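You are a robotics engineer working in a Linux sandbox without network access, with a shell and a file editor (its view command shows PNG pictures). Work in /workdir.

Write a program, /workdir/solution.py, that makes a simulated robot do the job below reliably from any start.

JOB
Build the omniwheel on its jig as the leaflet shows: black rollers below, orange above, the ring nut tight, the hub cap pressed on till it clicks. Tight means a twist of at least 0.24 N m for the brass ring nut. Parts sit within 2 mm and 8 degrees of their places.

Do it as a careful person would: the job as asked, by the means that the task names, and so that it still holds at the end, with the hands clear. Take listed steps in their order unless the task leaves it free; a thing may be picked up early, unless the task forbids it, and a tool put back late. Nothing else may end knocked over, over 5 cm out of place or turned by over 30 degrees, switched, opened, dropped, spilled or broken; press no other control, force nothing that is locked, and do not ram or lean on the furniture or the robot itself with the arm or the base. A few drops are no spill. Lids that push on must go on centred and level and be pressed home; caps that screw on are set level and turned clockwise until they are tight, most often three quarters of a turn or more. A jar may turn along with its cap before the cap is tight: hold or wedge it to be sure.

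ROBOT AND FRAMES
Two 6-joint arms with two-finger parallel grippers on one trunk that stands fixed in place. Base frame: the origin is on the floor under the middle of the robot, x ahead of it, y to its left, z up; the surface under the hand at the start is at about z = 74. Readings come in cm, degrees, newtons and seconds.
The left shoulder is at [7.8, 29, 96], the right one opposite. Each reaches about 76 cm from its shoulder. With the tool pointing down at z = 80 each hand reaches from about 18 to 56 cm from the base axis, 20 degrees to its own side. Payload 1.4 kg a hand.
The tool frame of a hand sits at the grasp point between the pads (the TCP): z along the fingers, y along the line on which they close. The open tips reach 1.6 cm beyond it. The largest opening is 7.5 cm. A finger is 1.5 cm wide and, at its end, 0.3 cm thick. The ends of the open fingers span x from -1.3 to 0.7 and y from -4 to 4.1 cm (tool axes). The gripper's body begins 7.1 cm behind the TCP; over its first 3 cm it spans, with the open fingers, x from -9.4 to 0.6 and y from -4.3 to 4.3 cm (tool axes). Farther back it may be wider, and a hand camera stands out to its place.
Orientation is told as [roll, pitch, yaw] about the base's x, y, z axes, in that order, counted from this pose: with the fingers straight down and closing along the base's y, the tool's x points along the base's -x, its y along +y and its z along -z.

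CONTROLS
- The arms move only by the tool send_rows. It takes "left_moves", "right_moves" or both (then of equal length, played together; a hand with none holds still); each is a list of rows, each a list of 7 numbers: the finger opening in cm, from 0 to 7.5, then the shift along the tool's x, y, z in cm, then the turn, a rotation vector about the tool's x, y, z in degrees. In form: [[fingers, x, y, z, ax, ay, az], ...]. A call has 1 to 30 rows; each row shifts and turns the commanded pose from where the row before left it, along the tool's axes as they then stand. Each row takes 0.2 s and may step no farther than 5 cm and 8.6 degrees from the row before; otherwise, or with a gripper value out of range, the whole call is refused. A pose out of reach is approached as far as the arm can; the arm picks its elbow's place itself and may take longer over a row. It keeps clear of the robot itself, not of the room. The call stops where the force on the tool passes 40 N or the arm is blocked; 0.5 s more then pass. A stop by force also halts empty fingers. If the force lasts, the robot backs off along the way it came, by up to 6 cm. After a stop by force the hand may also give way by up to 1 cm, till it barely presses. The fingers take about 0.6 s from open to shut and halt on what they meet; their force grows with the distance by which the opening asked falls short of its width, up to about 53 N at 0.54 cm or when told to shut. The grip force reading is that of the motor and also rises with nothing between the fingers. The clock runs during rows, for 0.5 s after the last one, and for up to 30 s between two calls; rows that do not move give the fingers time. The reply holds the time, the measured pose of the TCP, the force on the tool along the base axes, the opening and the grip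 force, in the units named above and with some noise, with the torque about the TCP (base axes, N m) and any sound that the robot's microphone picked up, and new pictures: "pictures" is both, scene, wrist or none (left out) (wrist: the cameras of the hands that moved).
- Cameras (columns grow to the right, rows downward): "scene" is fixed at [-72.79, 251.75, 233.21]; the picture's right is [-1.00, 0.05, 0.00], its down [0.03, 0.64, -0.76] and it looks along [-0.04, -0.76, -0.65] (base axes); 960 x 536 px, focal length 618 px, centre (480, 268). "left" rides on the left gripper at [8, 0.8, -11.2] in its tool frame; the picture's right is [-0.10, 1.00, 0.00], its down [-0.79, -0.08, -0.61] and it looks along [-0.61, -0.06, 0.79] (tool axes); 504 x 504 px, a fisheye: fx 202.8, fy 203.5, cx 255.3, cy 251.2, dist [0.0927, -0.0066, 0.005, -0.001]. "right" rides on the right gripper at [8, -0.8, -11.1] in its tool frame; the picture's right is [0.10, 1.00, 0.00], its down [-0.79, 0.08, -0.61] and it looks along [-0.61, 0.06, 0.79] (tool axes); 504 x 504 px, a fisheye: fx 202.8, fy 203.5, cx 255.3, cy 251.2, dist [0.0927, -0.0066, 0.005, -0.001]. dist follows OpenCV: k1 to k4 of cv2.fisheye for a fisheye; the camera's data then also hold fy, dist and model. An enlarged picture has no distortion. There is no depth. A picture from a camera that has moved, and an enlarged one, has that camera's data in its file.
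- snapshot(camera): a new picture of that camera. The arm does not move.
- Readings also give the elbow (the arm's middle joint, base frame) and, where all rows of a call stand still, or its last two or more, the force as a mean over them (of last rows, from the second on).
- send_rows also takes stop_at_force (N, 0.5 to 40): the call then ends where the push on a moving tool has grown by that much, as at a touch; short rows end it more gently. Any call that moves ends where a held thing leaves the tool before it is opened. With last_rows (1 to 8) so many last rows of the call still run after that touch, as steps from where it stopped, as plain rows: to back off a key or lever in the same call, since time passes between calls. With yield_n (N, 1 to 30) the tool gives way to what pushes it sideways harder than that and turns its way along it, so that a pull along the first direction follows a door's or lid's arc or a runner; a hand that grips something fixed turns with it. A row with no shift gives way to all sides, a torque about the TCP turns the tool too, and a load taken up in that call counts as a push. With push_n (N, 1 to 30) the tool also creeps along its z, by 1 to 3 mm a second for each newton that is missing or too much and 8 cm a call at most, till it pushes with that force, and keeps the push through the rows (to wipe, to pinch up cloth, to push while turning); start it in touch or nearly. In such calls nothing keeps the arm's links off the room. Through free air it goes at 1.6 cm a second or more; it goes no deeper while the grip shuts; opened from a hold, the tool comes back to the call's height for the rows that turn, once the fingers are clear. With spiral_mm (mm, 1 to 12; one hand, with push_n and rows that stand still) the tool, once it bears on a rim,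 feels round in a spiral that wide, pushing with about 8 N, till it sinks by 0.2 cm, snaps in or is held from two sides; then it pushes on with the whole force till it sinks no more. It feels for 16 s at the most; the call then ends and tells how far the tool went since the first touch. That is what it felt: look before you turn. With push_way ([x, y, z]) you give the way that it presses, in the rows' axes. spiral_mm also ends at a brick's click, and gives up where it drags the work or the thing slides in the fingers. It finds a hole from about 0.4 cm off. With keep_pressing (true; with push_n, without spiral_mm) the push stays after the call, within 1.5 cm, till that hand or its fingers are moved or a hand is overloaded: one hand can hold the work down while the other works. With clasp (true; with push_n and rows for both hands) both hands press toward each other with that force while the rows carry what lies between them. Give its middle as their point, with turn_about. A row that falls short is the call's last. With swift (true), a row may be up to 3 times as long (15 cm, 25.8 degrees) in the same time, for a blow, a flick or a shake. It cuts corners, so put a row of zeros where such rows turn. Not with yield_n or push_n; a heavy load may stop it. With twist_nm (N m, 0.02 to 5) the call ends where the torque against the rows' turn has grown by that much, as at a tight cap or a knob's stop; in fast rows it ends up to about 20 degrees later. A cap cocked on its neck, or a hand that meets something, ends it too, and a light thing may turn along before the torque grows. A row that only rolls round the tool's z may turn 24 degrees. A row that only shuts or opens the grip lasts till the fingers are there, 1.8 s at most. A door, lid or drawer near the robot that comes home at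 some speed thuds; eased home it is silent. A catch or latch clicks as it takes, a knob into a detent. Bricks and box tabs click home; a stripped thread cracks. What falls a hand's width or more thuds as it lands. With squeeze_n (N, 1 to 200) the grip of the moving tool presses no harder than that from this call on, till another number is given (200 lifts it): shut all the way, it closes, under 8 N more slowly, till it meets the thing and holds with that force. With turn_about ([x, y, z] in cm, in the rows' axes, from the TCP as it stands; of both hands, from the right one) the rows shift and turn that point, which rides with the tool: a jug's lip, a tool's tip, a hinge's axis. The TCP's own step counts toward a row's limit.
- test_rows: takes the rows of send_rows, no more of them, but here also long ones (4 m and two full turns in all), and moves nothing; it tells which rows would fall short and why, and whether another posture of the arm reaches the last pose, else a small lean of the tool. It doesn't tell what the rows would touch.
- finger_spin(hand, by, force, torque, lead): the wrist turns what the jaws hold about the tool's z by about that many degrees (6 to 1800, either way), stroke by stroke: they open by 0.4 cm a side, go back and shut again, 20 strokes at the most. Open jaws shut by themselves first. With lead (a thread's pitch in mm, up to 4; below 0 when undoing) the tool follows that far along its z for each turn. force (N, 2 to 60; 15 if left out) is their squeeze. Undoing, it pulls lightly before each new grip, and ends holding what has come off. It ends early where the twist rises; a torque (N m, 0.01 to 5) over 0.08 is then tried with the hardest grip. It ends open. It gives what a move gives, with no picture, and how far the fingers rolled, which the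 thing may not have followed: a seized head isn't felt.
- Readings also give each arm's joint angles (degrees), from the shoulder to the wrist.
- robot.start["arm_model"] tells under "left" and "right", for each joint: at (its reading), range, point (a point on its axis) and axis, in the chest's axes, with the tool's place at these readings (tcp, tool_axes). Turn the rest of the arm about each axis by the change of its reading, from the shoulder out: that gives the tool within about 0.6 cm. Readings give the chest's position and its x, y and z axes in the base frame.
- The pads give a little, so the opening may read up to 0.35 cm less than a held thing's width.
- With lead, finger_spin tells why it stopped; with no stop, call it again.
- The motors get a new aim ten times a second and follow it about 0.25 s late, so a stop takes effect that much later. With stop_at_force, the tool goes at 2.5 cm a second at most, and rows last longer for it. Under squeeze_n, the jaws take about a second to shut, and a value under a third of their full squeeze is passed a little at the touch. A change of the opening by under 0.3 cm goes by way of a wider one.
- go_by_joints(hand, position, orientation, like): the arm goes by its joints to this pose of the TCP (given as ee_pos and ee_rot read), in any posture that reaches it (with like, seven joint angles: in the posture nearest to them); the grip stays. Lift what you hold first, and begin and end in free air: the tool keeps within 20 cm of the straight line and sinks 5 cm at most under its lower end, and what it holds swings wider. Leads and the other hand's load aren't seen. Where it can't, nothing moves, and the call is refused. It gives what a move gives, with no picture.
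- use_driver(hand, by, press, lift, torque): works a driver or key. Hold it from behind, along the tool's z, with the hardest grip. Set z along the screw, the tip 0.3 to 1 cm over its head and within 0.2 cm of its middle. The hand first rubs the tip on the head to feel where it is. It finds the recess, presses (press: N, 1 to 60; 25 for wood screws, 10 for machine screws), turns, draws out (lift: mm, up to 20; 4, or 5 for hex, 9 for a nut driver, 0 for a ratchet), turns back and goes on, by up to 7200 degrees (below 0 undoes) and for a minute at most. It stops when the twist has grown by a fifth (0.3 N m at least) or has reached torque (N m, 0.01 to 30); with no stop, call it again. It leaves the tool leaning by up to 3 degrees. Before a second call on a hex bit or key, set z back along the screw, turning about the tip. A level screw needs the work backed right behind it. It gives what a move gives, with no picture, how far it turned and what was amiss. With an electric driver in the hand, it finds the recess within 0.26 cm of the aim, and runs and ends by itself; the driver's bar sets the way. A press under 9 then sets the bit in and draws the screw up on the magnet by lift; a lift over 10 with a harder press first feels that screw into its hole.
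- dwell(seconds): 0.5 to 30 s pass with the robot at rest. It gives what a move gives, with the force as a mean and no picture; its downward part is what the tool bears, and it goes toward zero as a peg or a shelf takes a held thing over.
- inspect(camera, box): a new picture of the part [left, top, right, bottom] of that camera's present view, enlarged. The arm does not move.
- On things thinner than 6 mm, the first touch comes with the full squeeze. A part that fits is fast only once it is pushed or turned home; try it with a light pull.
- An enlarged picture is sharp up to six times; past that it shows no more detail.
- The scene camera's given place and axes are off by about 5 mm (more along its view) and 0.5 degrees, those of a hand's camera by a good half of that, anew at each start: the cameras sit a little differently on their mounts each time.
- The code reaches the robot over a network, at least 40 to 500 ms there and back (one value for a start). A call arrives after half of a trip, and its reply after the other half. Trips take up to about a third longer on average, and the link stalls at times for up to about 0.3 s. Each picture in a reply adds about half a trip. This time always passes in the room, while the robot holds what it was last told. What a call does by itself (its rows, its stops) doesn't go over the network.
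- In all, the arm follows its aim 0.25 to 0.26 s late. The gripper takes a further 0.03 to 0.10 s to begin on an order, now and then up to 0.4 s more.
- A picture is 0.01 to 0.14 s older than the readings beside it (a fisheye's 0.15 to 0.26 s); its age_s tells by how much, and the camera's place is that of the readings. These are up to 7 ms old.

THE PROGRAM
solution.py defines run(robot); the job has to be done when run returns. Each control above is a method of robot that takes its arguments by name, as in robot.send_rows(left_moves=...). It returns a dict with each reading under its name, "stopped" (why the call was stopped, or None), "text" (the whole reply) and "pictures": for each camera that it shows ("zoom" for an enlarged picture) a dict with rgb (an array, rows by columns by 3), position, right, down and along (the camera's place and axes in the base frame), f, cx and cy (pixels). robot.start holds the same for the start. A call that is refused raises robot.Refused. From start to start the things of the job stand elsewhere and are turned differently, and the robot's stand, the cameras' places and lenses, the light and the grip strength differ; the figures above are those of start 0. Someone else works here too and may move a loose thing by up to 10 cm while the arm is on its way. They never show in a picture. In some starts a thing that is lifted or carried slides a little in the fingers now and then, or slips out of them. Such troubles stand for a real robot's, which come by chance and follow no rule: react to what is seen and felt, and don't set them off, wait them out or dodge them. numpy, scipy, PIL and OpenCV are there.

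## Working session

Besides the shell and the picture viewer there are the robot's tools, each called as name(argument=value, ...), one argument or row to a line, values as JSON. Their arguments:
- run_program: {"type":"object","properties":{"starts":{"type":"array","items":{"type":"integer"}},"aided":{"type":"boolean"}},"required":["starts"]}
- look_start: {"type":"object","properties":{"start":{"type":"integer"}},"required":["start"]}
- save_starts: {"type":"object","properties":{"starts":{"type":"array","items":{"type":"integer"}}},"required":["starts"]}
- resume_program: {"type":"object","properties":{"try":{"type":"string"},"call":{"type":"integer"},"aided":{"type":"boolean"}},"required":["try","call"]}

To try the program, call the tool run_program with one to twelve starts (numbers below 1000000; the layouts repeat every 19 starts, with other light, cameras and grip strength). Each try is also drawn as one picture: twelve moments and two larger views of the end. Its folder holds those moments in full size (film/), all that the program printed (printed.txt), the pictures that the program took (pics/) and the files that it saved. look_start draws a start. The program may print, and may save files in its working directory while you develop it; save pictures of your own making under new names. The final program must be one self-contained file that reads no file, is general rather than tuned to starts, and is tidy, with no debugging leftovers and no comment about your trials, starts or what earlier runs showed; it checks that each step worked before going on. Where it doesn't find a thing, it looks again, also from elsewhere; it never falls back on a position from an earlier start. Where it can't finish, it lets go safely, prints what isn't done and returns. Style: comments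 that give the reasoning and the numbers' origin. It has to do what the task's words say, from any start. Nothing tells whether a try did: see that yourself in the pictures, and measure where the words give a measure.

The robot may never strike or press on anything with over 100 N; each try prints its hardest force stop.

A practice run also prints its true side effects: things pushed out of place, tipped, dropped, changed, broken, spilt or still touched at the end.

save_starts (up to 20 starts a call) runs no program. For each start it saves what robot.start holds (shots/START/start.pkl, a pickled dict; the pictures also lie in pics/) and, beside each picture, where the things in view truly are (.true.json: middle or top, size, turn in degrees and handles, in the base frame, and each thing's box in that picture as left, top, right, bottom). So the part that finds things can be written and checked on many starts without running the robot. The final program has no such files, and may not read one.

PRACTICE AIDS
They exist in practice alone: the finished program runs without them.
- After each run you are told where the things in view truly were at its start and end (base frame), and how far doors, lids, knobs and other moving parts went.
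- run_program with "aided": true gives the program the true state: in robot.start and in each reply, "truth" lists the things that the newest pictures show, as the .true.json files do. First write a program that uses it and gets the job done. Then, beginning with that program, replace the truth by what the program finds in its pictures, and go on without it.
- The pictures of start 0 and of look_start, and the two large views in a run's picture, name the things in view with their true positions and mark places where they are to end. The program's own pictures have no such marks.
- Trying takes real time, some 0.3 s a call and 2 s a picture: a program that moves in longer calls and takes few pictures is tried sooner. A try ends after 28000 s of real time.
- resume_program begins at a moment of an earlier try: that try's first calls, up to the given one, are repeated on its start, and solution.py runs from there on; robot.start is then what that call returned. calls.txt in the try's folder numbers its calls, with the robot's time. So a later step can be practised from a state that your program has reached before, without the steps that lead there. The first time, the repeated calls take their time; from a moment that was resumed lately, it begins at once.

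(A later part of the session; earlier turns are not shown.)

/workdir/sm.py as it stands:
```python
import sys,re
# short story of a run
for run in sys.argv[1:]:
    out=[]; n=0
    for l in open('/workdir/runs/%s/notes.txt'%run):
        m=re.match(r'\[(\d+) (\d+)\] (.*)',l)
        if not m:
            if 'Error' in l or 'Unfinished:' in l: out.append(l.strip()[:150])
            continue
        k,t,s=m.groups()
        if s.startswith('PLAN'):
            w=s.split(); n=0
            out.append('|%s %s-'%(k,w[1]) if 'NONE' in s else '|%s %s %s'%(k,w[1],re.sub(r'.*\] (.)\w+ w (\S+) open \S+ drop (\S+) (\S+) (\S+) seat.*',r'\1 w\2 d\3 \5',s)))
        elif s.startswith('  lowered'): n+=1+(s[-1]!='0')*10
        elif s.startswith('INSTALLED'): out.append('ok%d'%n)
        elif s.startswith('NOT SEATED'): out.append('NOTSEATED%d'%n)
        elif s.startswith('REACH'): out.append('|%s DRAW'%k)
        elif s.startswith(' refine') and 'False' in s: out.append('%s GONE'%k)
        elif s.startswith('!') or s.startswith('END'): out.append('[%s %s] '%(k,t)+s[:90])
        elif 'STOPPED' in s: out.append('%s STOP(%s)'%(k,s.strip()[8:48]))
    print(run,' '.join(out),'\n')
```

run_program(
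  starts=[1,2,3,4,5,6,8,15],
  aided=true,
)

```text
start 1: the program ran to its end; ended at 1302 s after 713 calls; force stops 0; side effects: none; picture: runs/032_start1/film.png
truly, at the start (base frame, cm): wheel hub middle [68.7, -32.5, 78.2], turned 33.0 degrees; grey lower disc middle [60.9, 26.9, 74.6], turned -89.0 degrees; white middle disc middle [62.2, 0.1, 75.1], turned -145.0 degrees; blue top disc middle [61.8, -18.6, 75.3], turned -88.0 degrees; black barrel roller middle [47.5, -1.0, 75.8], turned -17.0 degrees; black barrel roller middle [37.8, 10.0, 75.0], turned -14.0 degrees; black barrel roller middle [25.8, 18.0, 75.0], turned -79.0 degrees; black barrel roller middle [31.4, 7.0, 75.0], turned 13.0 degrees; black barrel roller middle [36.3, 15.1, 75.0], turned 135.0 degrees; orange barrel roller middle [34.4, -40.8, 75.0], turned -42.0 degrees; orange barrel roller middle [58.1, -29.2, 75.0], turned -43.0 degrees; orange barrel roller middle [65.7, -44.2, 75.0], turned 81.0 degrees; orange barrel roller middle [33.0, -10.7, 75.0], turned -72.0 degrees; orange barrel roller middle [46.6, -13.9, 75.0], turned -176.0 degrees; orange barrel roller middle [70.4, -20.6, 75.0], turned -102.0 degrees; brass ring nut middle [55.2, -35.0, 74.4], turned 160.0 degrees
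truly, at the end (base frame, cm): wheel hub middle [48.0, -5.0, 80.6], turned 28.0 degrees; grey lower disc middle [48.0, -5.0, 77.7], turned -155.0 degrees; white middle disc middle [48.0, -5.0, 79.5], turned -154.0 degrees; blue top disc middle [48.0, -5.0, 81.8], turned -34.0 degrees; black barrel roller middle [44.7, -2.8, 78.2], turned -125.0 degrees; black barrel roller middle [51.3, -7.2, 78.2], turned -125.0 degrees; black barrel roller middle [47.7, -9.0, 78.2], turned -4.0 degrees; black barrel roller middle [44.4, -6.7, 78.2], turned -65.0 degrees; orange barrel roller middle [45.8, -8.3, 80.4], turned -34.0 degrees; orange barrel roller middle [49.8, -8.6, 80.4], turned 26.0 degrees; orange barrel roller middle [50.2, -1.7, 80.4], turned 146.0 degrees; orange barrel roller middle [44.0, -4.8, 80.4], turned -94.0 degrees; orange barrel roller middle [46.2, -1.4, 80.4], turned -154.0 degrees; orange barrel roller middle [52.0, -5.3, 80.4], turned -94.0 degrees; brass ring nut middle [48.0, -5.0, 83.5], turned 173.0 degrees; red hub cap middle [48.0, -5.0, 84.9], turned -98.0 degrees
The omniwheel is built: all parts sit, the ring nut is tight and the hub cap is on.

start 2: the program ran to its end; ended at 1317 s after 750 calls; force stops 0; side effects: none; picture: runs/032_start2/film.png
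truly, at the start (base frame, cm): wheel hub middle [57.5, 32.5, 78.2], turned 17.0 degrees; grey lower disc middle [72.9, 36.1, 74.6], turned -141.0 degrees; white middle disc middle [61.1, 18.4, 75.1], turned 6.0 degrees; blue top disc middle [35.6, 0.4, 75.3], turned 39.0 degrees; black barrel roller middle [32.0, 11.0, 75.0], turned -56.0 degrees; black barrel roller middle [52.1, 7.3, 75.8], turned -111.0 degrees; black barrel roller middle [36.2, 27.6, 75.0], turned -134.0 degrees; black barrel roller middle [59.2, 4.8, 75.0], turned 26.0 degrees; black barrel roller middle [67.2, -1.3, 75.0], turned 144.0 degrees; black barrel roller middle [30.6, 21.4, 75.0], turned 136.0 degrees; orange barrel roller middle [56.6, -20.1, 75.0], turned 110.0 degrees; orange barrel roller middle [57.0, -3.3, 75.0], turned -61.0 degrees; orange barrel roller middle [39.4, -22.5, 75.0], turned 125.0 degrees; orange barrel roller middle [50.9, -12.7, 75.8], turned -8.0 degrees; orange barrel roller middle [47.2, 9.1, 75.8], turned 134.0 degrees; orange barrel roller middle [25.3, -7.8, 75.0], turned -128.0 degrees
truly, at the end (base frame, cm): wheel hub middle [48.0, 5.0, 80.6], turned 31.0 degrees; grey lower disc middle [48.0, 5.0, 77.7], turned -148.0 degrees; white middle disc middle [48.0, 5.0, 79.5], turned -28.0 degrees; blue top disc middle [35.6, 0.4, 75.3], turned 39.0 degrees; black barrel roller middle [47.9, 9.0, 78.2], turned 2.0 degrees; black barrel roller middle [44.6, 2.9, 78.2], turned -59.0 degrees; black barrel roller middle [48.1, 1.0, 78.2], turned -178.0 degrees; black barrel roller middle [51.4, 7.2, 78.2], turned -58.0 degrees; black barrel roller middle [51.5, 3.2, 78.2], turned -118.0 degrees; black barrel roller middle [44.5, 6.9, 78.2], turned 62.0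 degrees; orange barrel roller middle [50.1, 1.7, 80.4], turned -148.0 degrees; orange barrel roller middle [51.9, 5.2, 80.4], turned -88.0 degrees; orange barrel roller middle [49.9, 8.6, 80.4], turned 152.0 degrees; orange barrel roller middle [44.0, 4.8, 80.4], turned 92.0 degrees; orange barrel roller middle [47.2, 9.1, 75.8], turned 134.0 degrees; orange barrel roller middle [46.1, 1.5, 80.4], turned 152.0 degrees
Stopped: neither hand can get at the orange roller
Not fitted: orange roller, blue disc, ring nut, hub cap

start 3: the program ran to its end; ended at 1459 s after 765 calls; force stops 0; side effects: none; picture: runs/032_start3/film.png
truly, at the start (base frame, cm): wheel hub middle [60.9, 13.0, 78.2], turned -122.0 degrees; grey lower disc middle [69.4, 39.4, 74.6], turned 130.0 degrees; white middle disc middle [61.0, 22.8, 75.1], turned -98.0 degrees; blue top disc middle [37.5, -25.1, 75.3], turned 18.0 degrees; black barrel roller middle [48.7, 5.3, 75.8], turned 129.0 degrees; black barrel roller middle [40.9, 27.5, 75.4], turned -37.0 degrees; black barrel roller middle [52.4, 9.9, 75.8], turned -154.0 degrees; black barrel roller middle [29.7, 30.8, 75.0], turned -28.0 degrees; black barrel roller middle [41.2, 33.1, 75.1], turned -177.0 degrees; black barrel roller middle [63.1, 2.5, 75.0], turned 100.0 degrees; orange barrel roller middle [67.3, 9.5, 75.0], turned 68.0 degrees; orange barrel roller middle [57.7, 3.6, 75.0], turned 15.0 degrees; orange barrel roller middle [35.9, 7.9, 75.0], turned 116.0 degrees; orange barrel roller middle [66.3, -3.8, 75.0], turned -28.0 degrees; orange barrel roller middle [36.6, -15.4, 75.0], turned -121.0 degrees; orange barrel roller middle [39.8, -2.7, 75.0], turned 149.0 degrees
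truly, at the end (base frame, cm): wheel hub middle [48.0, 10.0, 80.6], turned -92.0 degrees; grey lower disc middle [48.0, 10.0, 77.7], turned 148.0 degrees; white middle disc middle [48.0, 10.0, 79.5], turned -152.0 degrees; blue top disc middle [48.0, 10.0, 81.8], turned 88.0 degrees; black barrel roller middle [44.5, 8.1, 78.2], turned 118.0 degrees; black barrel roller middle [51.4, 7.9, 78.2], turned -122.0 degrees; black barrel roller middle [48.1, 14.0, 78.2], turned 178.0 degrees; black barrel roller middle [47.9, 6.0, 78.2], turned 178.0 degrees; black barrel roller middle [51.5, 12.0, 78.2], turned 118.0 degrees; orange barrel roller middle [50.2, 13.4, 80.4], turned -32.0 degrees; orange barrel roller middle [46.1, 13.5, 80.4], turned 28.0 degrees; orange barrel roller middle [44.0, 10.1, 80.4], turned 88.0 degrees; orange barrel roller middle [51.9, 9.8, 80.4], turned -92.0 degrees; orange barrel roller middle [49.8, 6.5, 80.4], turned -152.0 degrees; orange barrel roller middle [45.8, 6.6, 80.4], turned 148.0 degrees; brass ring nut middle [48.0, 10.0, 83.5], turned 48.0 degrees
The omniwheel is built: all parts sit, the ring nut is tight and the hub cap is on.

start 4: the program ran to its end; ended at 1668 s after 875 calls; force stops 0; side effects: none; picture: runs/032_start4/film.png
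truly, at the start (base frame, cm): wheel hub middle [63.7, -18.9, 78.2], turned -167.0 degrees; grey lower disc middle [69.9, 31.8, 74.6], turned -137.0 degrees; white middle disc middle [62.9, 14.6, 75.1], turned -83.0 degrees; blue top disc middle [64.3, -4.7, 75.3], turned -98.0 degrees; black barrel roller middle [37.0, 24.1, 75.0], turned 28.0 degrees; black barrel roller middle [56.1, 4.2, 75.0], turned -118.0 degrees; black barrel roller middle [36.8, 7.9, 75.0], turned -77.0 degrees; black barrel roller middle [45.1, 20.0, 75.4], turned -83.0 degrees; black barrel roller middle [39.1, 14.3, 75.0], turned -56.0 degrees; black barrel roller middle [39.3, -1.9, 75.0], turned 83.0 degrees; orange barrel roller middle [33.0, -4.4, 75.0], turned -1.0 degrees; orange barrel roller middle [57.6, -26.7, 75.0], turned 15.0 degrees; orange barrel roller middle [32.0, -22.8, 75.0], turned 126.0 degrees; orange barrel roller middle [44.7, -3.3, 75.8], turned 61.0 degrees; orange barrel roller middle [53.2, -32.0, 75.0], turned -17.0 degrees; orange barrel roller middle [39.9, -8.8, 75.0], turned -31.0 degrees
truly, at the end (base frame, cm): grey lower disc middle [48.0, 0.0, 77.7], turned 147.0 degrees; white middle disc middle [48.0, 0.0, 79.5], turned -94.0 degrees; blue top disc middle [48.0, 0.0, 81.8], turned -94.0 degrees; black barrel roller middle [44.7, 2.2, 78.2], turned -123.0 degrees; black barrel roller middle [44.4, -1.7, 78.2], turned -63.0 degrees; black barrel roller middle [51.3, -2.2, 78.2], turned -123.0 degrees; black barrel roller middle [47.7, -4.0, 78.2], turned -3.0 degrees; orange barrel roller middle [49.7, -3.6, 80.4], turned 26.0 degrees; orange barrel roller middle [52.0, -0.3, 80.3], turned 86.0 degrees; orange barrel roller middle [45.7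, -3.3, 80.4], turned 146.0 degrees; orange barrel roller middle [44.0, 0.3, 80.4], turned 86.0 degrees; orange barrel roller middle [50.2, 3.3, 80.3], turned -34.0 degrees; orange barrel roller middle [46.3, 3.6, 80.4], turned 26.0 degrees; brass ring nut middle [48.0, 0.0, 83.5], turned 151.0 degrees; red hub cap middle [48.0, 0.0, 84.9], turned -167.0 degrees; orange ball middle [49.0, 34.0, 76.5], turned -90.0 degrees
The omniwheel is built: all parts sit, the ring nut is tight and the hub cap is on.

start 5: the program ran to its end; ended at 1445 s after 732 calls; force stops 0; side effects: none; picture: runs/032_start5/film.png
truly, at the start (base frame, cm): wheel hub middle [60.3, -17.8, 78.2], turned -55.0 degrees; grey lower disc middle [60.6, 43.5, 74.6], turned -123.0 degrees; white middle disc middle [60.1, 23.9, 75.1], turned -88.0 degrees; blue top disc middle [62.1, -2.2, 75.3], turned -91.0 degrees; black barrel roller middle [39.9, 6.6, 75.0], turned 76.0 degrees; black barrel roller middle [38.5, 17.4, 75.0], turned -94.0 degrees; black barrel roller middle [73.6, 32.4, 75.0], turned -16.0 degrees; black barrel roller middle [48.8, 14.5, 75.8], turned -45.0 degrees; black barrel roller middle [49.0, -0.6, 75.1], turned 76.0 degrees; orange barrel roller middle [51.8, 7.5, 75.8], turned 129.0 degrees; orange barrel roller middle [67.4, -21.6, 75.0], turned -117.0 degrees; orange barrel roller middle [37.5, 1.2, 75.0], turned -85.0 degrees; orange barrel roller middle [44.1, -25.5, 75.0], turned -70.0 degrees; orange barrel roller middle [38.0, -7.4, 75.0], turned -107.0 degrees; brass ring nut middle [32.0, -15.9, 74.4], turned 124.0 degrees; red hub cap middle [54.4, -21.4, 74.6], turned 155.0 degrees
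truly, at the end (base frame, cm): wheel hub middle [48.0, 10.0, 80.6], turned -32.0 degrees; grey lower disc middle [48.0, 10.0, 77.7], turned -151.0 degrees; white middle disc middle [48.0, 10.0, 79.5], turned -91.0 degrees; blue top disc middle [48.0, 10.0, 81.8], turned -91.0 degrees; black barrel roller middle [44.6, 8.0, 78.2], turned -61.0 degrees; black barrel roller middle [48.0, 14.0, 78.2], turned -1.0 degrees; black barrel roller middle [51.5, 12.0, 78.2], turned -61.0 degrees; black barrel roller middle [48.0, 6.0, 78.2], turned 179.0 degrees; black barrel roller middle [51.4, 7.9, 78.2], turned 60.0 degrees; orange barrel roller middle [44.0, 10.1, 80.4], turned 89.0 degrees; orange barrel roller middle [50.0, 13.5, 80.4], turned -31.0 degrees; orange barrel roller middle [46.0, 13.4, 80.4], turned 29.0 degrees; orange barrel roller middle [49.9, 6.5, 80.4], turned 29.0 degrees; orange barrel roller middle [45.9, 6.6, 80.4], turned 149.0 degrees; orange barrel roller middle [52.0, 9.9, 80.4], turned 89.0 degrees; brass ring nut middle [48.0, 10.0, 83.5], turned 117.0 degrees
The omniwheel is built: all parts sit, the ring nut is tight and the hub cap is on.

start 6: the program ran to its end; ended at 1620 s after 798 calls; force stops 0; side effects: none; picture: runs/032_start6/film.png
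truly, at the start (base frame, cm): wheel hub middle [54.7, -33.8, 78.2], turned 177.0 degrees; grey lower disc middle [67.7, 21.4, 74.6], turned 89.0 degrees; white middle disc middle [64.0, 6.1, 75.1], turned -83.0 degrees; blue top disc middle [59.3, -14.4, 75.3], turned -59.0 degrees; black barrel roller middle [39.6, -9.7, 75.0], turned -122.0 degrees; black barrel roller middle [52.4, -3.5, 75.8], turned 151.0 degrees; black barrel roller middle [69.5, -6.3, 75.0], turned 71.0 degrees; black barrel roller middle [36.4, -0.9, 75.0], turned 144.0 degrees; black barrel roller middle [48.6, -9.8, 75.8], turned -50.0 degrees; black barrel roller middle [27.4, 13.0, 75.0], turned -152.0 degrees; orange barrel roller middle [42.8, 5.0, 75.0], turned -74.0 degrees; orange barrel roller middle [40.1, -15.0, 75.0], turned -17.0 degrees; orange barrel roller middle [61.6, -29.3, 75.0], turned -168.0 degrees; orange barrel roller middle [27.5, 0.4, 75.0], turned 90.0 degrees; orange barrel roller middle [34.7, -23.8, 75.0], turned -149.0 degrees; orange barrel roller middle [58.5, -24.7, 75.0], turned -15.0 degrees
truly, at the end (base frame, cm): wheel hub middle [48.0, -5.0, 80.6], turned -92.0 degrees; grey lower disc middle [48.0, -5.0, 77.7], turned 27.0 degrees; white middle disc middle [48.0, -5.0, 79.5], turned -93.0 degrees; blue top disc middle [48.0, -5.0, 81.8], turned -33.0 degrees; black barrel roller middle [47.8, -9.0, 78.2], turned 177.0 degrees; black barrel roller middle [48.2, -1.0, 78.2], turned 177.0 degrees; black barrel roller middle [51.4, -7.2, 78.2], turned 57.0 degrees; black barrel roller middle [44.4, -6.8, 78.2], turned 117.0 degrees; black barrel roller middle [51.5, -3.2, 78.2], turned -63.0 degrees; black barrel roller middle [44.7, -2.8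, 78.2], turned 57.0 degrees; orange barrel roller middle [44.1, -4.7, 80.4], turned -93.0 degrees; orange barrel roller middle [45.8, -8.3, 80.4], turned -33.0 degrees; orange barrel roller middle [50.2, -1.7, 80.4], turned 147.0 degrees; orange barrel roller middle [46.1, -1.5, 80.4], turned -153.0 degrees; orange barrel roller middle [49.8, -8.5, 80.4], turned -153.0 degrees; orange barrel roller middle [52.0, -5.2, 80.4], turned 87.0 degrees
The omniwheel is built: all parts sit, the ring nut is tight and the hub cap is on.

start 8: the program ran to its end; ended at 1312 s after 735 calls; force stops 0; side effects: none; picture: runs/032_start8/film.png
truly, at the start (base frame, cm): wheel hub middle [57.1, 8.7, 78.2], turned -46.0 degrees; grey lower disc middle [67.4, 36.3, 74.6], turned 2.0 degrees; white middle disc middle [67.5, 13.3, 75.1], turned -102.0 degrees; blue top disc middle [64.2, -2.4, 75.3], turned 145.0 degrees; black barrel roller middle [38.2, 17.9, 75.0], turned -59.0 degrees; black barrel roller middle [41.7, 37.7, 75.0], turned -11.0 degrees; black barrel roller middle [53.8, -4.6, 75.0], turned -29.0 degrees; black barrel roller middle [47.2, 9.6, 75.8], turned 82.0 degrees; black barrel roller middle [31.5, 28.8, 75.0], turned 53.0 degrees; black barrel roller middle [37.8, 3.6, 75.0], turned 95.0 degrees; orange barrel roller middle [43.5, -3.3, 75.0], turned -131.0 degrees; orange barrel roller middle [57.7, -36.9, 75.0], turned -95.0 degrees; orange barrel roller middle [35.3, -5.9, 75.0], turned 18.0 degrees; orange barrel roller middle [33.6, -18.3, 75.0], turned 158.0 degrees; orange barrel roller middle [30.3, 7.5, 75.0], turned 39.0 degrees; orange barrel roller middle [34.8, -24.1, 75.0], turned -83.0 degrees
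truly, at the end (base frame, cm): wheel hub middle [48.0, 5.0, 80.6], turned -92.0 degrees; grey lower disc middle [48.0, 5.0, 77.7], turned -94.0 degrees; white middle disc middle [48.0, 5.0, 79.5], turned -95.0 degrees; blue top disc middle [48.0, 5.0, 81.8], turned 145.0 degrees; black barrel roller middle [51.3, 2.7, 78.2], turned 55.0 degrees; black barrel roller middle [44.4, 3.3, 78.2], turned 115.0 degrees; black barrel roller middle [44.7, 7.2, 78.2], turned -125.0 degrees; black barrel roller middle [47.6, 1.0, 78.2], turned -4.0 degrees; orange barrel roller middle [50.4, 8.2, 80.4], turned 144.0 degrees; orange barrel roller middle [52.0, 4.6, 80.4], turned -96.0 degrees; orange barrel roller middle [45.7, 1.8, 80.4], turned -35.0 degrees; orange barrel roller middle [49.6, 1.3, 80.4], turned -155.0 degrees; orange barrel roller middle [44.1, 5.4, 80.4], turned -95.0 degrees; orange barrel roller middle [46.4, 8.6, 80.4], turned 25.0 degrees; brass ring nut middle [48.0, 5.0, 83.5], turned -145.0 degrees; red hub cap middle [48.0, 5.0, 84.9], turned -64.0 degrees
The omniwheel is built: all parts sit, the ring nut is tight and the hub cap is on.

start 15: the program ran to its end; ended at 1525 s after 841 calls; force stops 0; side effects: none; picture: runs/032_start15/film.png
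truly, at the start (base frame, cm): wheel hub middle [33.6, 23.0, 78.2], turned -96.0 degrees; grey lower disc middle [65.9, 34.4, 74.6], turned 71.0 degrees; white middle disc middle [65.9, 18.9, 75.1], turned -161.0 degrees; blue top disc middle [59.4, -12.5, 75.3], turned 47.0 degrees; black barrel roller middle [30.0, 29.1, 75.0], turned 142.0 degrees; black barrel roller middle [54.9, 12.8, 75.0], turned -31.0 degrees; black barrel roller middle [68.6, -2.1, 75.0], turned 146.0 degrees; black barrel roller middle [38.8, 32.2, 75.0], turned 99.0 degrees; black barrel roller middle [36.5, 3.8, 75.0], turned -17.0 degrees; black barrel roller middle [31.4, 4.2, 75.0], turned 10.0 degrees; orange barrel roller middle [52.2, -32.6, 75.0], turned 103.0 degrees; orange barrel roller middle [59.7, -23.9, 75.0], turned 115.0 degrees; orange barrel roller middle [57.2, 7.3, 75.0], turned 121.0 degrees; orange barrel roller middle [54.1, -23.0, 75.0], turned 20.0 degrees; orange barrel roller middle [26.7, -3.4, 75.9], turned -91.0 degrees; orange barrel roller middle [38.7, 9.4, 75.0], turned 66.0 degrees
truly, at the end (base frame, cm): wheel hub middle [48.0, 5.0, 80.6], turned -92.0 degrees; grey lower disc middle [48.0, 5.0, 77.7], turned 86.0 degrees; white middle disc middle [48.0, 5.0, 79.5], turned 146.0 degrees; blue top disc middle [48.0, 5.0, 81.8], turned 145.0 degrees; black barrel roller middle [44.6, 7.2, 78.2], turned 56.0 degrees; black barrel roller middle [51.3, 2.8, 78.2], turned 56.0 degrees; black barrel roller middle [44.4, 3.2, 78.2], turned 116.0 degrees; black barrel roller middle [47.7, 1.0, 78.2], turned -4.0 degrees; black barrel roller middle [48.3, 9.0, 78.2], turned -4.0 degrees; orange barrel roller middle [49.7, 1.4, 80.3], turned -154.0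 degrees; orange barrel roller middle [50.3, 8.3, 80.3], turned 146.0 degrees; orange barrel roller middle [52.0, 4.6, 80.3], turned 85.0 degrees; orange barrel roller middle [46.3, 8.6, 80.4], turned 26.0 degrees; orange barrel roller middle [45.7, 1.7, 80.4], turned 145.0 degrees; orange barrel roller middle [44.0, 5.3, 80.4], turned 85.0 degrees; brass ring nut middle [48.0, 5.0, 83.5], turned 98.0 degrees
The omniwheel is built: all parts sit, the ring nut is tight and the hub cap is on.
```

```bash
cd /workdir && python sm.py 032_start1 032_start2 032_start3 032_start4 032_start5 032_start6 032_start8 032_start15
```

```text
032_start1 [87 121] !survey lacks |89 black l w3.2 d0.0 p-0/r0 [91 129] !nopick |93 black l w3.2 d0.0 p-0/r0 |105 hub r w2.2 d0.0 p42/r0 ok1 |127 grey l w5.71 d0.0 p28/r0 ok1 |158 black r w2.0 d0.22 p34/r-42 ok1 |186 black l w2.0 d0.26 p16/r-36 ok2 |215 black l w2.0 d0.26 p16/r36 ok1 |237 black l w2.0 d0.26 p37/r-36 ok1 |270 black r w2.0 d0.25 p8/r36 ok1 |301 black- |301 black l w2.0 d0.0 p42/r-6 |313 black r w2.0 d0.5 p25/r24 ok1 |337 white l w5.71 d0.0 p42/r0 ok1 |378 orange r w2.0 d0.34 p-0/r-30 ok1 |396 orange r w2.0 d0.37 p9/r30 ok3 |435 orange r w2.0 d0.38 p17/r-30 ok1 |457 orange r w2.0 d0.38 p17/r30 ok1 |478 orange r w3.2 d0.91 p18/r0 ok1 |498 orange r w3.2 d0.91 p18/r0 ok2 |528 blue r w3.5 d0.0 p28/r0 ok1 |556 ring r w3.36 d0.85 p20/r0 [573 982] !stroke right 12.0 216.0 658 STOP(stopped in row 27 (right hand): the torq) ok1 |685 hub r w2.4 d0.4 p28/r0 ok1 [713 1302] END real 1601 wait 1162 

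032_start2 [80 105] !survey lacks |82 orange l w2.0 d0.0 p35/r-6 [92 125] !nopick |94 orange l w2.0 d0.0 p28/r-6 [104 144] !nopick |106 black l w2.0 d0.0 p-0/r0 |116 hub l w2.2 d0.0 p20/r0 ok1 |135 grey l w5.71 d0.0 p48/r0 ok1 |167 black r w2.0 d0.22 p-0/r-36 ok2 |202 black l w2.0 d0.22 p34/r-42 ok1 |226 black l w2.0 d0.22 p-0/r36 ok3 |265 black r w2.0 d0.22 p30/r42 ok1 |303 black l w2.0 d0.5 p25/r-24 ok1 |328 black- |328 black- |328 black- |328 DRAW |336 black- |336 black- |336 black r w3.2 d0.0 p-18/r-0 |340 orange r w2.0 d0.0 p10/r0 |350 black- |350 black r w3.2 d0.0 p-0/r0 |362 black l w3.2 d0.91 p18/r0 [385 646] !NOT INSERTED |394 black r w2.0 d0.26 p33/r36 [447 755] !NOT INSERTED |458 black r w2.0 d0.26 p37/r36 [512 869] !NOT INSERTED |523 black r w2.0 d0.5 p38/r24 ok4 |564 white l w5.71 d0.0 p28/r0 566 GONE [566 971] !nopick 567 GONE |574 white l w5.71 d0.0 p35/r0 ok1 |618 orange r w2.0 d0.34 p-0/r-30 ok1 |640 orange r w2.0 d0.37 p9/r30 ok1 |662 orange l w2.0 d0.38 p40/r-30 ok2 |692 orange r w3.2 d1.0 p36/r0 ok1 |717 orange r w2.0 d0.38 p17/r30 ok1 |746 orange- |746 orange- |746 orange- |746 DRAW |747 orange- |747 orange- |747 orange- |747 DRAW |748 orange- |748 orange- |748 orange- |748 DRAW |749 orange- |749 orange- |749 orange- |749 DRAW [750 1317] END real 1401 wait 946 

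032_start3 [86 121] !survey lacks |88 black l w2.0 d0.0 p10/r0 |99 black l w2.0 d0.0 p10/r0 |109 hub l w2.2 d0.0 p28/r0 ok1 |134 grey l w5.71 d0.0 p42/r0 ok1 |163 black l w2.0 d0.22 p34/r42 ok1 |188 black l w2.0 d0.22 p34/r-42 ok1 |213 black l w2.0 d0.22 p-0/r-36 ok1 |238 black l w2.0 d0.94 p-15/r0 ok1 |258 black l w2.0 d0.26 p22/r36 ok1 |286 black l w3.2 d0.78 p-0/r0 ok1 |310 white l w5.71 d0.0 p20/r0 ok1 |340 orange l w2.0 d0.3 p8/r36 ok1 |365 orange r w2.0 d0.34 p-0/r30 ok2 |400 orange r w2.0 d0.38 p24/r30 ok1 |425 orange l w2.0 d0.38 p24/r-30 ok1 |448 orange- |448 orange- |448 orange- |448 DRAW |457 orange- |457 orange- |457 orange- |457 DRAW |468 orange- |468 orange- |468 orange- |468 DRAW |476 orange- |476 orange- |476 orange- |476 DRAW |490 orange l w2.0 d0.37 p9/r-30 ok1 |513 orange- |513 orange- |513 orange- |513 DRAW |527 orange- |527 orange r w3.2 d0.0 p30/r0 |539 orange l w2.0 d0.82 p20/r-6 ok1 |569 blue r w3.5 d0.0 p35/r0 ok1 |597 ring r w3.36 d0.85 p42/r0 [611 1089] !stroke left 0.0 232.0 691 STOP(stopped in row 24 (left hand): the held ) 704 STOP(stopped in row 3 (left hand): the torque) ok1 |737 hub r w2.4 d0.4 p35/r0 ok1 [765 1459] END real 1797 wait 1356 

032_start4 [76 95] !survey lacks |80 orange r w2.0 d0.0 p20/r0 |91 hub r w2.2 d0.0 p35/r0 ok11 |116 grey l w5.71 d0.0 p42/r0 118 GONE [118 176] !nopick 120 GONE |127 grey l w5.71 d0.0 p20/r0 ok1 |160 black l w2.0 d0.22 p-0/r36 ok1 |182 black l w2.0 d0.22 p25/r-42 ok1 |205 black l w2.0 d0.22 p-0/r36 ok2 |232 black l w3.2 d0.95 p24/r0 ok1 |258 black r w2.0 d0.22 p20/r42 ok1 |286 black l w3.2 d0.95 p24/r0 ok1 |310 white l w5.71 d0.0 p28/r0 ok1 |336 orange r w2.0 d0.38 p17/r-30 ok1 |360 orange r w2.0 d0.34 p-0/r30 ok2 |387 orange r w2.0 d0.38 p17/r30 ok1 |409 orange l w2.0 d0.3 p8/r-36 ok2 |446 orange r w2.0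 d0.96 p28/r0 [476 818] !doubt orange roller 5 0.59 0.66 [ 0.38 -0.32 -0.45 -0.07 -1.05  0.31] ok2 |484 orange r w3.2 d0.95 p24/r0 [506 875] !doubt orange roller 5 0.58 0.65 [ 0.35 -0.3  -0.42 -0.02 -0.95  0.34] ok1 |514 blue r w3.5 d0.0 p42/r0 ok11 |540 ring r w3.36 d0.85 p20/r0 [556 974] !stroke left 24.0 160.0 686 STOP(stopped in row 22 (left hand): the held ) 699 STOP(stopped in row 28 (left hand): the held ) 713 STOP(stopped in row 10 (left hand): the held ) 726 STOP(stopped in row 24 (left hand): the held ) 739 STOP(stopped in row 24 (left hand): the held ) 752 STOP(stopped in row 23 (left hand): the held ) 765 STOP(stopped in row 25 (left hand): the held ) 778 STOP(stopped in row 26 (left hand): the held ) 791 STOP(stopped in row 23 (left hand): the held ) 805 STOP(stopped in row 10 (left hand): the held ) 818 STOP(stopped in row 13 (left hand): the held ) 831 STOP(stopped in row 3 (left hand): the torque) ok1 |853 hub r w2.4 d0.4 p20/r0 ok1 [875 1668] END real 2464 wait 1973 

032_start5 [83 125] !survey lacks |85 black l w3.2 d0.0 p-12/r-0 |100 orange l w2.0 d0.0 p10/r0 |115 hub r w2.2 d0.0 p42/r0 ok1 |139 grey l w5.71 d0.0 p20/r0 ok1 |165 black r w2.0 d0.22 p30/r42 ok5 |223 black l w2.0 d0.22 p-0/r-36 ok1 |243 black l w2.0 d0.22 p-0/r36 ok1 |263 black r w2.0 d0.5 p43/r24 ok1 |288 black l w2.0 d0.26 p16/r-36 ok1 |309 black l w2.0 d0.26 p37/r-36 ok1 |342 white l w5.71 d0.0 p20/r0 ok1 |368 orange l w2.0 d0.3 p8/r36 ok1 |389 orange l w2.0 d0.3 p8/r-36 ok1 |415 orange r w2.0 d0.34 p-0/r30 ok1 |436 orange r w2.0 d0.38 p30/r30 ok1 |460 orange- |460 orange- |460 orange- |460 DRAW |469 orange- |469 orange r w3.2 d0.0 p-0/r0 |482 orange l w2.0 d0.37 p9/r-30 ok1 |509 orange- |509 orange- |509 orange- |509 DRAW |517 orange- |517 orange- |517 orange- |517 DRAW |525 orange l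 w3.2 d0.88 p12/r0 ok1 |547 blue l w3.5 d0.0 p48/r0 ok11 |579 ring r w3.36 d0.85 p42/r0 [603 1114] !stroke left 0.0 232.0 681 STOP(stopped in row 9 (left hand): the torque) ok1 |705 hub r w2.4 d0.4 p42/r0 ok1 [732 1445] END real 1756 wait 1314 

032_start6 [79 120] !survey lacks |81 black- |81 black- |81 DRAW |91 black r w2.0 d0.0 p-0/r0 |104 black r w3.2 d0.0 p-0/r0 |118 hub r w2.2 d0.0 p10/r0 ok1 |144 grey l w5.71 d0.0 p35/r0 ok1 |173 black r w2.0 d0.22 p34/r42 [177 320] !nopick |179 black l w2.0 d0.22 p30/r-42 ok2 |211 black r w2.0 d0.22 p30/r42 [215 394] !nopick |217 black r w2.0 d0.22 p30/r42 ok1 |244 black l w2.0 d0.22 p34/r42 ok1 |271 black l w2.0 d0.22 p-0/r36 ok1 |296 black- |296 black- |296 black- |296 DRAW |307 black- |307 black- |307 black- |307 DRAW |315 black- |315 black- |315 black- |315 DRAW |330 black r w2.0 d0.26 p33/r36 ok1 |362 black l w2.0 d0.5 p32/r-24 ok1 |389 white l w5.71 d0.0 p35/r0 ok1 |425 orange l w2.0 d0.3 p8/r-36 ok3 |458 orange l w2.0 d0.3 p8/r36 ok1 |483 orange r w2.0 d0.34 p-0/r30 ok1 |501 orange r w2.0 d0.3 p8/r36 ok5 |550 orange r w2.0 d0.82 p28/r6 ok1 |571 orange r w2.0 d0.95 p20/r0 ok1 |597 blue r w3.5 d0.0 p20/r0 ok1 |625 ring r w3.36 d0.85 p10/r0 [645 1251] !stroke right 6.0 224.0 734 STOP(stopped in row 7 (right hand): the torqu) ok1 |769 hub r w2.4 d0.4 p10/r0 ok1 [798 1620] END real 1888 wait 1443 

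032_start8 [88 117] !survey lacks |90 black l w2.0 d0.0 p20/r0 |102 hub l w2.2 d0.0 p20/r0 ok1 |123 grey l w5.71 d0.0 p42/r0 ok1 |148 black l w2.0 d0.22 p34/r42 ok2 |179 black l w2.0 d0.22 p-0/r36 ok1 |202 black l w2.0 d0.26 p16/r-36 ok1 |223 black l w2.0 d0.26 p28/r-36 ok3 |255 black r w2.0 d0.26 p16/r36 ok1 |279 black r w2.0 d0.74 p27/r12 ok1 |308 white l w5.71 d0.0 p42/r0 ok1 |348 orange l w2.0 d0.3 p8/r36 ok2 |378 orange r w2.0 d0.34 p-0/r30 ok1 |407 orange l w2.0 d0.38 p30/r-30 ok4 455 GONE |465 orange r w2.0 d0.38 p17/r30 ok1 |491 orange r w3.2 d0.98 p30/r0 ok1 |516 orange r w3.2 d1.0 p36/r0 ok1 |542 blue r w3.5 d0.0 p48/r0 ok11 |570 ring r w3.36 d0.85 p42/r0 [583 978] !stroke left 12.0 224.0 683 STOP(stopped in row 3 (left hand): the torque) ok1 |707 hub r w2.4 d0.4 p28/r0 ok1 [735 1312] END real 1696 wait 1235 

032_start15 [79 104] !survey lacks ring nut |81 hub l w2.2 d0.0 p10/r0 ok1 |107 grey l w5.71 d0.0 p35/r0 ok1 |135 black l w2.0 d0.22 p-0/r36 ok3 |179 black l w2.0 d0.22 p-0/r36 ok1 |201 black l w2.0 d0.22 p-0/r-36 ok1 |224 black r w2.0 d0.25 p8/r36 ok1 |247 black l w2.0 d0.26 p33/r-36 ok3 |289 black- |289 black- |289 black- |289 DRAW |298 black- |298 black- |298 black- |298 DRAW |306 black- |306 black- |306 black r w3.2 d0.0 p6/r0 |310 blue r w3.5 d0.0 p20/r0 |325 black r w3.2 d0.98 p-18/r-0 [341 571] !lineup none [348 583] !NOT INSERTED |359 black r w2.0 d0.26 p33/r36 ok1 |395 white l w5.71 d0.0 p42/r0 ok1 |429 orange l w2.0 d0.3 p8/r36 ok1 |451 orange r w2.0 d0.37 p9/r30 ok6 |499 orange r w2.0 d0.38 p17/r30 ok2 |533 orange r w2.0 d0.38 p30/r-30 ok1 |559 orange r w3.2 d0.98 p30/r0 ok1 |588 orange l w2.0 d0.96 p35/r0 ok1 |610 blue l w3.5 d0.0 p20/r0 ok1 [665 1147] !survey lacks |667 ring r w3.36 d0.85 p42/r0 [682 1179] !stroke left 12.0 208.0 773 STOP(stopped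 in row 18 (left hand): the torqu) ok1 |817 hub r w2.4 d0.4 p28/r0 ok1 [841 1525] END real 1929 wait 1456 
```

View /workdir/runs/032_start2/film.png

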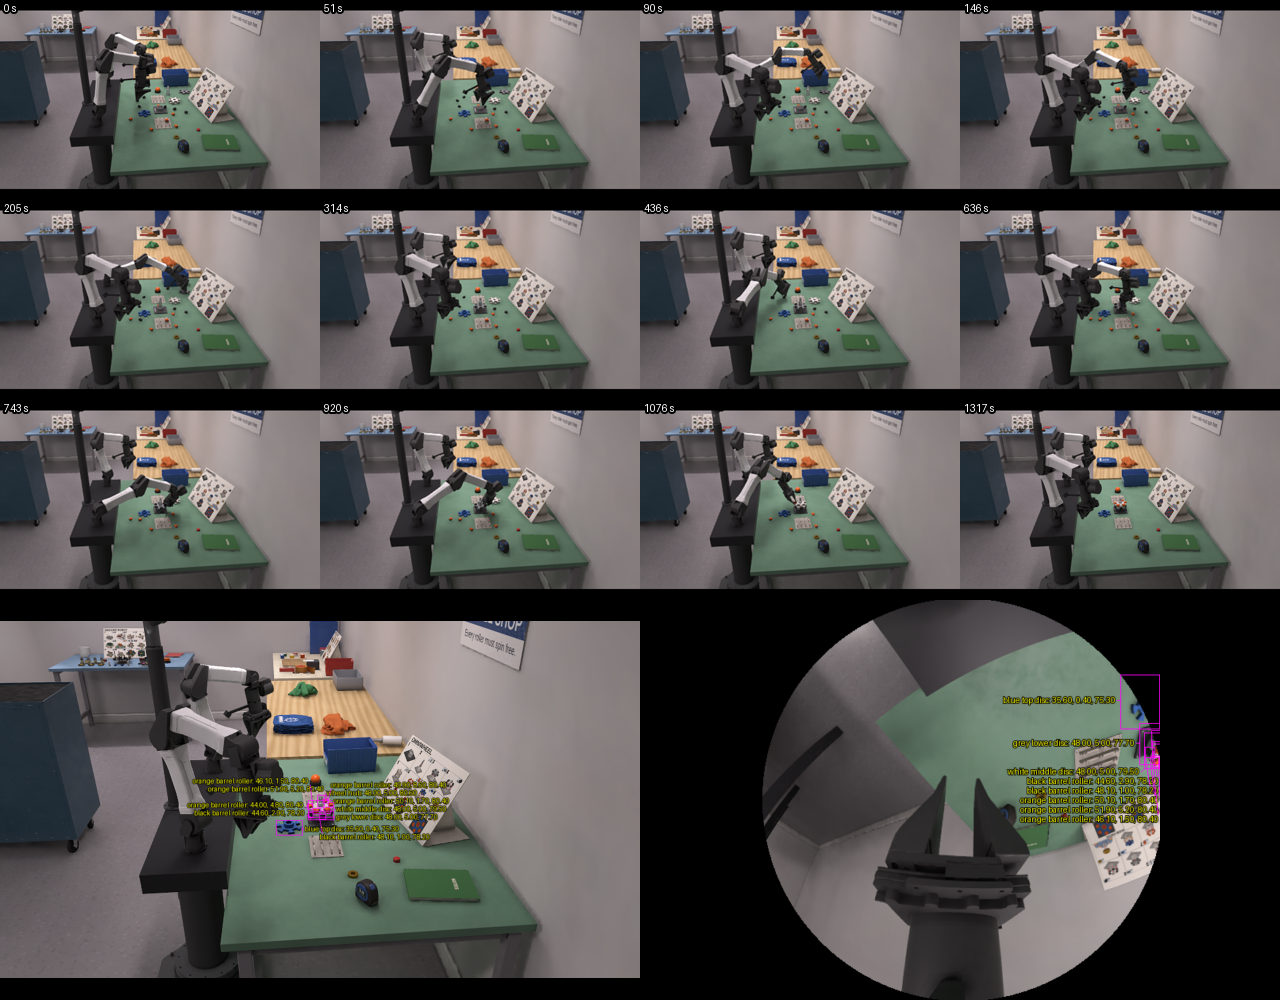

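```bash
cd /workdir && awk -F'[][ ]' '$2>=80 && $2<=108' runs/032_start2/notes.txt | cut -c1-190; echo; awk -F'[][ ]' '$2>=87 && $2<=98' runs/032_start1/notes.txt | cut -c1-190; echo;  awk -F'[][ ]' '($2>=173 && $2<=179) || ($2>=211 && $2<=222)' runs/032_start6/notes.txt | cut -c1-190; ls runs/032_start2 | grep -E '^o(08|09|10)'
```

```text
[80 105]  measure black roller left [52.   7.  74.8] [52.07  7.07 75.95] tilt 0.48 sup 0.55 col 0.95
[80 105] !survey lacks
[82 108]  refine orange roller left True sup 0.72 moved [ 0.01  0.06 -0.04  0.89 -0.9   0.15] at [47.27  8.86 75.83]
[82 108] PLAN orange roller [47.27  8.86 75.83] left w 2.0 open 2.6 drop 0.0 p34/r-10 p35/r-6 seat 1 [-16.05 -14.17   1.  ] 2.3s
[84 111]  refine orange roller left True sup 0.69 moved [-0.26  0.12  0.07  2.97 -2.93  0.1 ] at [47.02  8.98 75.9 ]
[85 113]     glide [-0.47  0.17 -1.19] err [-0.09  0.08 -0.11] rot 0.24 F [ 1.5 -1.4 -0.3] Tz -0.04
[86 116]     glide [ 0.09 -0.08 -1.59] err [-0.08 -0.03  0.92] rot 0.38 F [-6.8  4.   6.4] Tz -0.05
[87 117]     glide [ 0.08  0.03 -0.92] err [-0.07 -0.04  0.96] rot 0.38 F [-2.6  2.   4.4] Tz -0.07
[88 119]     glide [ 0.07  0.04 -0.96] err [-0.12 -0.11  0.94] rot 0.7 F [-1.8  3.1  4.2] Tz -0.06
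[89 120]     glide [ 0.12  0.11 -0.94] err [-0.1  -0.08  0.94] rot 0.58 F [-2.6  1.4  4.1] Tz -0.01
[90 122]     glide [ 0.1   0.08 -0.94] err [-0.11 -0.11  0.93] rot 0.68 F [-2.7  2.4  4.9] Tz -0.03
[91 124]     glide [ 0.11  0.11 -0.93] err [-0.11 -0.12  0.93] rot 0.7 F [-4.1  3.7  6.1] Tz -0.07
[92 125]     glide [ 0.11  0.12 -0.93] err [-0.12 -0.11  0.92] rot 0.7 F [-2.1  1.9  5.1] Tz -0.04
[92 125] !nopick
[94 127]  refine orange roller left True sup 0.72 moved [ 0.15 -0.02  0.02  0.75 -0.54  0.03] at [47.17  8.95 75.92]
[94 127] PLAN orange roller [47.17  8.95 75.92] left w 2.0 open 3.5 drop 0.0 p27/r-11 p28/r-6 seat 1 [-16.05 -14.17   1.  ] 2.5s
[96 130]  refine orange roller left True sup 0.7 moved [-0.06 -0.07  0.03  0.6  -0.44 -0.01] at [47.11  8.89 75.95]
[97 132]     glide [-0.07  0.09 -1.14] err [ 0.03 -0.02 -0.02] rot 0.09 F [ 3.6 -0.8 -1.2] Tz -0.06
[98 135]     glide [-0.03  0.02 -1.68] err [-0.03 -0.05  0.94] rot 0.27 F [-0.1  1.1  2.5] Tz -0.03
[99 136]     glide [ 0.03  0.05 -0.94] err [-0.05 -0.07  0.91] rot 0.33 F [-5.7  0.6  3.4] Tz -0.02
[100 138]     glide [ 0.05  0.07 -0.91] err [-0.06 -0.12  0.92] rot 0.52 F [-0.8  1.5  4. ] Tz -0.01
[101 140]     glide [ 0.06  0.12 -0.92] err [-0.08 -0.15  0.91] rot 0.63 F [-1.9  1.8  3.2] Tz -0.01
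[102 141]     glide [ 0.08  0.15 -0.91] err [-0.08 -0.15  0.9 ] rot 0.64 F [-3.6  1.9  3.7] Tz -0.06
[103 143]     glide [ 0.08  0.15 -0.9 ] err [-0.08 -0.14  0.9 ] rot 0.72 F [-0.3  1.5  4.2] Tz -0.04
[104 144]     glide [ 0.08  0.14 -0.9 ] err [-0.08 -0.15  0.91] rot 0.8 F [0.6 1.6 3.9] Tz 0.01
[104 144] !nopick
[106 146]  refine black roller left True sup 0.59 moved [-0.03 -0.05  0.03 -0.43  0.01 -0.11] at [52.03  7.02 75.98]
[106 146] PLAN black roller [52.03  7.02 75.98] left w 2.0 open 3.0 drop 0.0 p0/r-0 p-0/r0 seat 1 [-16.05 -14.17   1.  ] 2.2s
[108 151]  refine black roller left True sup 0.67 moved [ 0.03 -0.03 -0.14 -1.58 -2.21 -0.19] at [52.07  6.99 75.85]

[87 121]  measure black roller left [46.   0.  74.8] [46.34 -0.44 75.83] tilt 1.82 sup 0.61 col 0.99
[87 121] !survey lacks
[89 124]  refine black roller left True sup 0.55 moved [ 0.23  0.19 -0.07 -2.84  0.85  0.06] at [46.57 -0.26 75.76]
[89 124] PLAN black roller [46.57 -0.26 75.76] left w 3.2 open 4.7 drop 0.0 p-5/r1 p-0/r0 seat 3 [-10.75   4.32   1.  ] 0.6s
[91 129]  measure black roller left [46.57 -0.26 74.76] [46.34 -0.15 75.75] tilt 1.56 sup 0.54 col 0.93
[91 129]  refine black roller left True sup 0.54 moved [  -0.23    0.11   -0.01   -5.72   -5.96 -177.94] at [46.34 -0.15 75.75]
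[91 129] !nopick
[93 134]  measure black roller left [46.34 -0.15 74.75] [46.44 -0.15 75.88] tilt 2.76 sup 0.53 col 0.99
[93 134]  refine black roller left True sup 0.53 moved [ 0.11 -0.    0.11  3.84 -2.01 -1.42] at [46.45 -0.15 75.86]
[93 134] PLAN black roller [46.45 -0.15 75.86] left w 3.2 open 4.7 drop 0.0 p-8/r1 p-0/r0 seat 3 [-10.75   4.32   1.  ] 1.3s
[95 140]  measure black roller left [46.45 -0.15 74.86] [46.22 -0.24 75.83] tilt 3.16 sup 0.52 col 0.95
[95 140]  refine black roller left True sup 0.52 moved [-0.22 -0.09 -0.03 -6.91  1.9   0.81] at [46.22 -0.24 75.83]
[96 142]     glide [-0.16  0.23 -1.33] err [-0.02 -0.06  0.06] rot 0.3 F [-1.3  1.   0.6] Tz -0.02
[97 145]     glide [ 0.02  0.06 -1.76] err [ 0.   -0.02 -0.03] rot 0.03 F [ 3.6 -0.6 -1.1] Tz -0.01
[98 147]    fingers 0 -> 3.1 16.8

[173 310]  refine black roller left True sup 0.69 moved [ 0.14  0.28  0.02 -0.8   0.97 -0.82] at [33.14  5.78 75.02]
[173 310] PLAN black roller [33.14  5.78 75.02] right w 2.0 open 3.5 drop 0.22 p46/r6 p34/r42 seat 4 [-0.22 -3.99  4.17] 0.8s
[177 320]  refine black roller right True sup 0.65 moved [-0.36 -0.45  0.3   3.12  1.34  0.36] at [32.79  5.33 75.32]
[177 320] !nopick
[179 323]  refine black roller right True sup 0.62 moved [ 0.04 -0.22  0.34  0.07  0.12  1.5 ] at [31.54 -4.72 75.34]
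[179 323] PLAN black roller [31.54 -4.72 75.34] left w 2.0 open 3.5 drop 0.22 p42/r-6 p30/r-42 seat 1 [0.22 3.99 4.17] 1.0s
[211 384]  refine black roller left True sup 0.65 moved [ 0.32  0.48 -0.26  0.2   0.55 -0.03] at [33.1   5.82 75.06]
[211 384] PLAN black roller [33.1   5.82 75.06] right w 2.0 open 3.5 drop 0.22 p41/r4 p30/r42 seat 4 [-0.29 -3.99  4.17] 1.7s
[215 394]  refine black roller right True sup 0.69 moved [-0.24 -0.5   0.24  1.86  1.16  0.09] at [32.86  5.32 75.3 ]
[215 394] !nopick
[217 397]  refine black roller right True sup 0.78 moved [-0.19 -0.03  0.04 -0.22  0.14 -0.24] at [39.23 -9.53 75.09]
[217 397] PLAN black roller [39.23 -9.53 75.09] right w 2.0 open 3.5 drop 0.22 p41/r-6 p30/r42 seat 4 [-0.29 -3.99  4.17] 1.5s
[219 401]  refine black roller right True sup 0.68 moved [-0.21 -0.23  0.18 -0.04 -0.04  0.13] at [39.02 -9.76 75.27]
[220 403]     glide [-0.18 -0.33 -0.92] err [-0.42 -0.16 -0.23] rot 0.6 F [-0.5  0.9 -2.8] Tz -0.03
[221 405]     glide [0.42 0.16 0.23] err [-0.12 -0.05 -0.06] rot 0.34 F [ 0.6  1.4 -0.5] Tz -0.02
[222 407]     glide [ 0.12  0.05 -1.64] err [-0.32 -0.2  -0.06] rot 0.73 F [-0.6  0.2  1.4] Tz 0.06
o080_measure.jpg
o082_refine.jpg
o084_refine.jpg
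o094_refine.jpg
o096_refine.jpg
o106_refine.jpg
o108_refine.jpg
```

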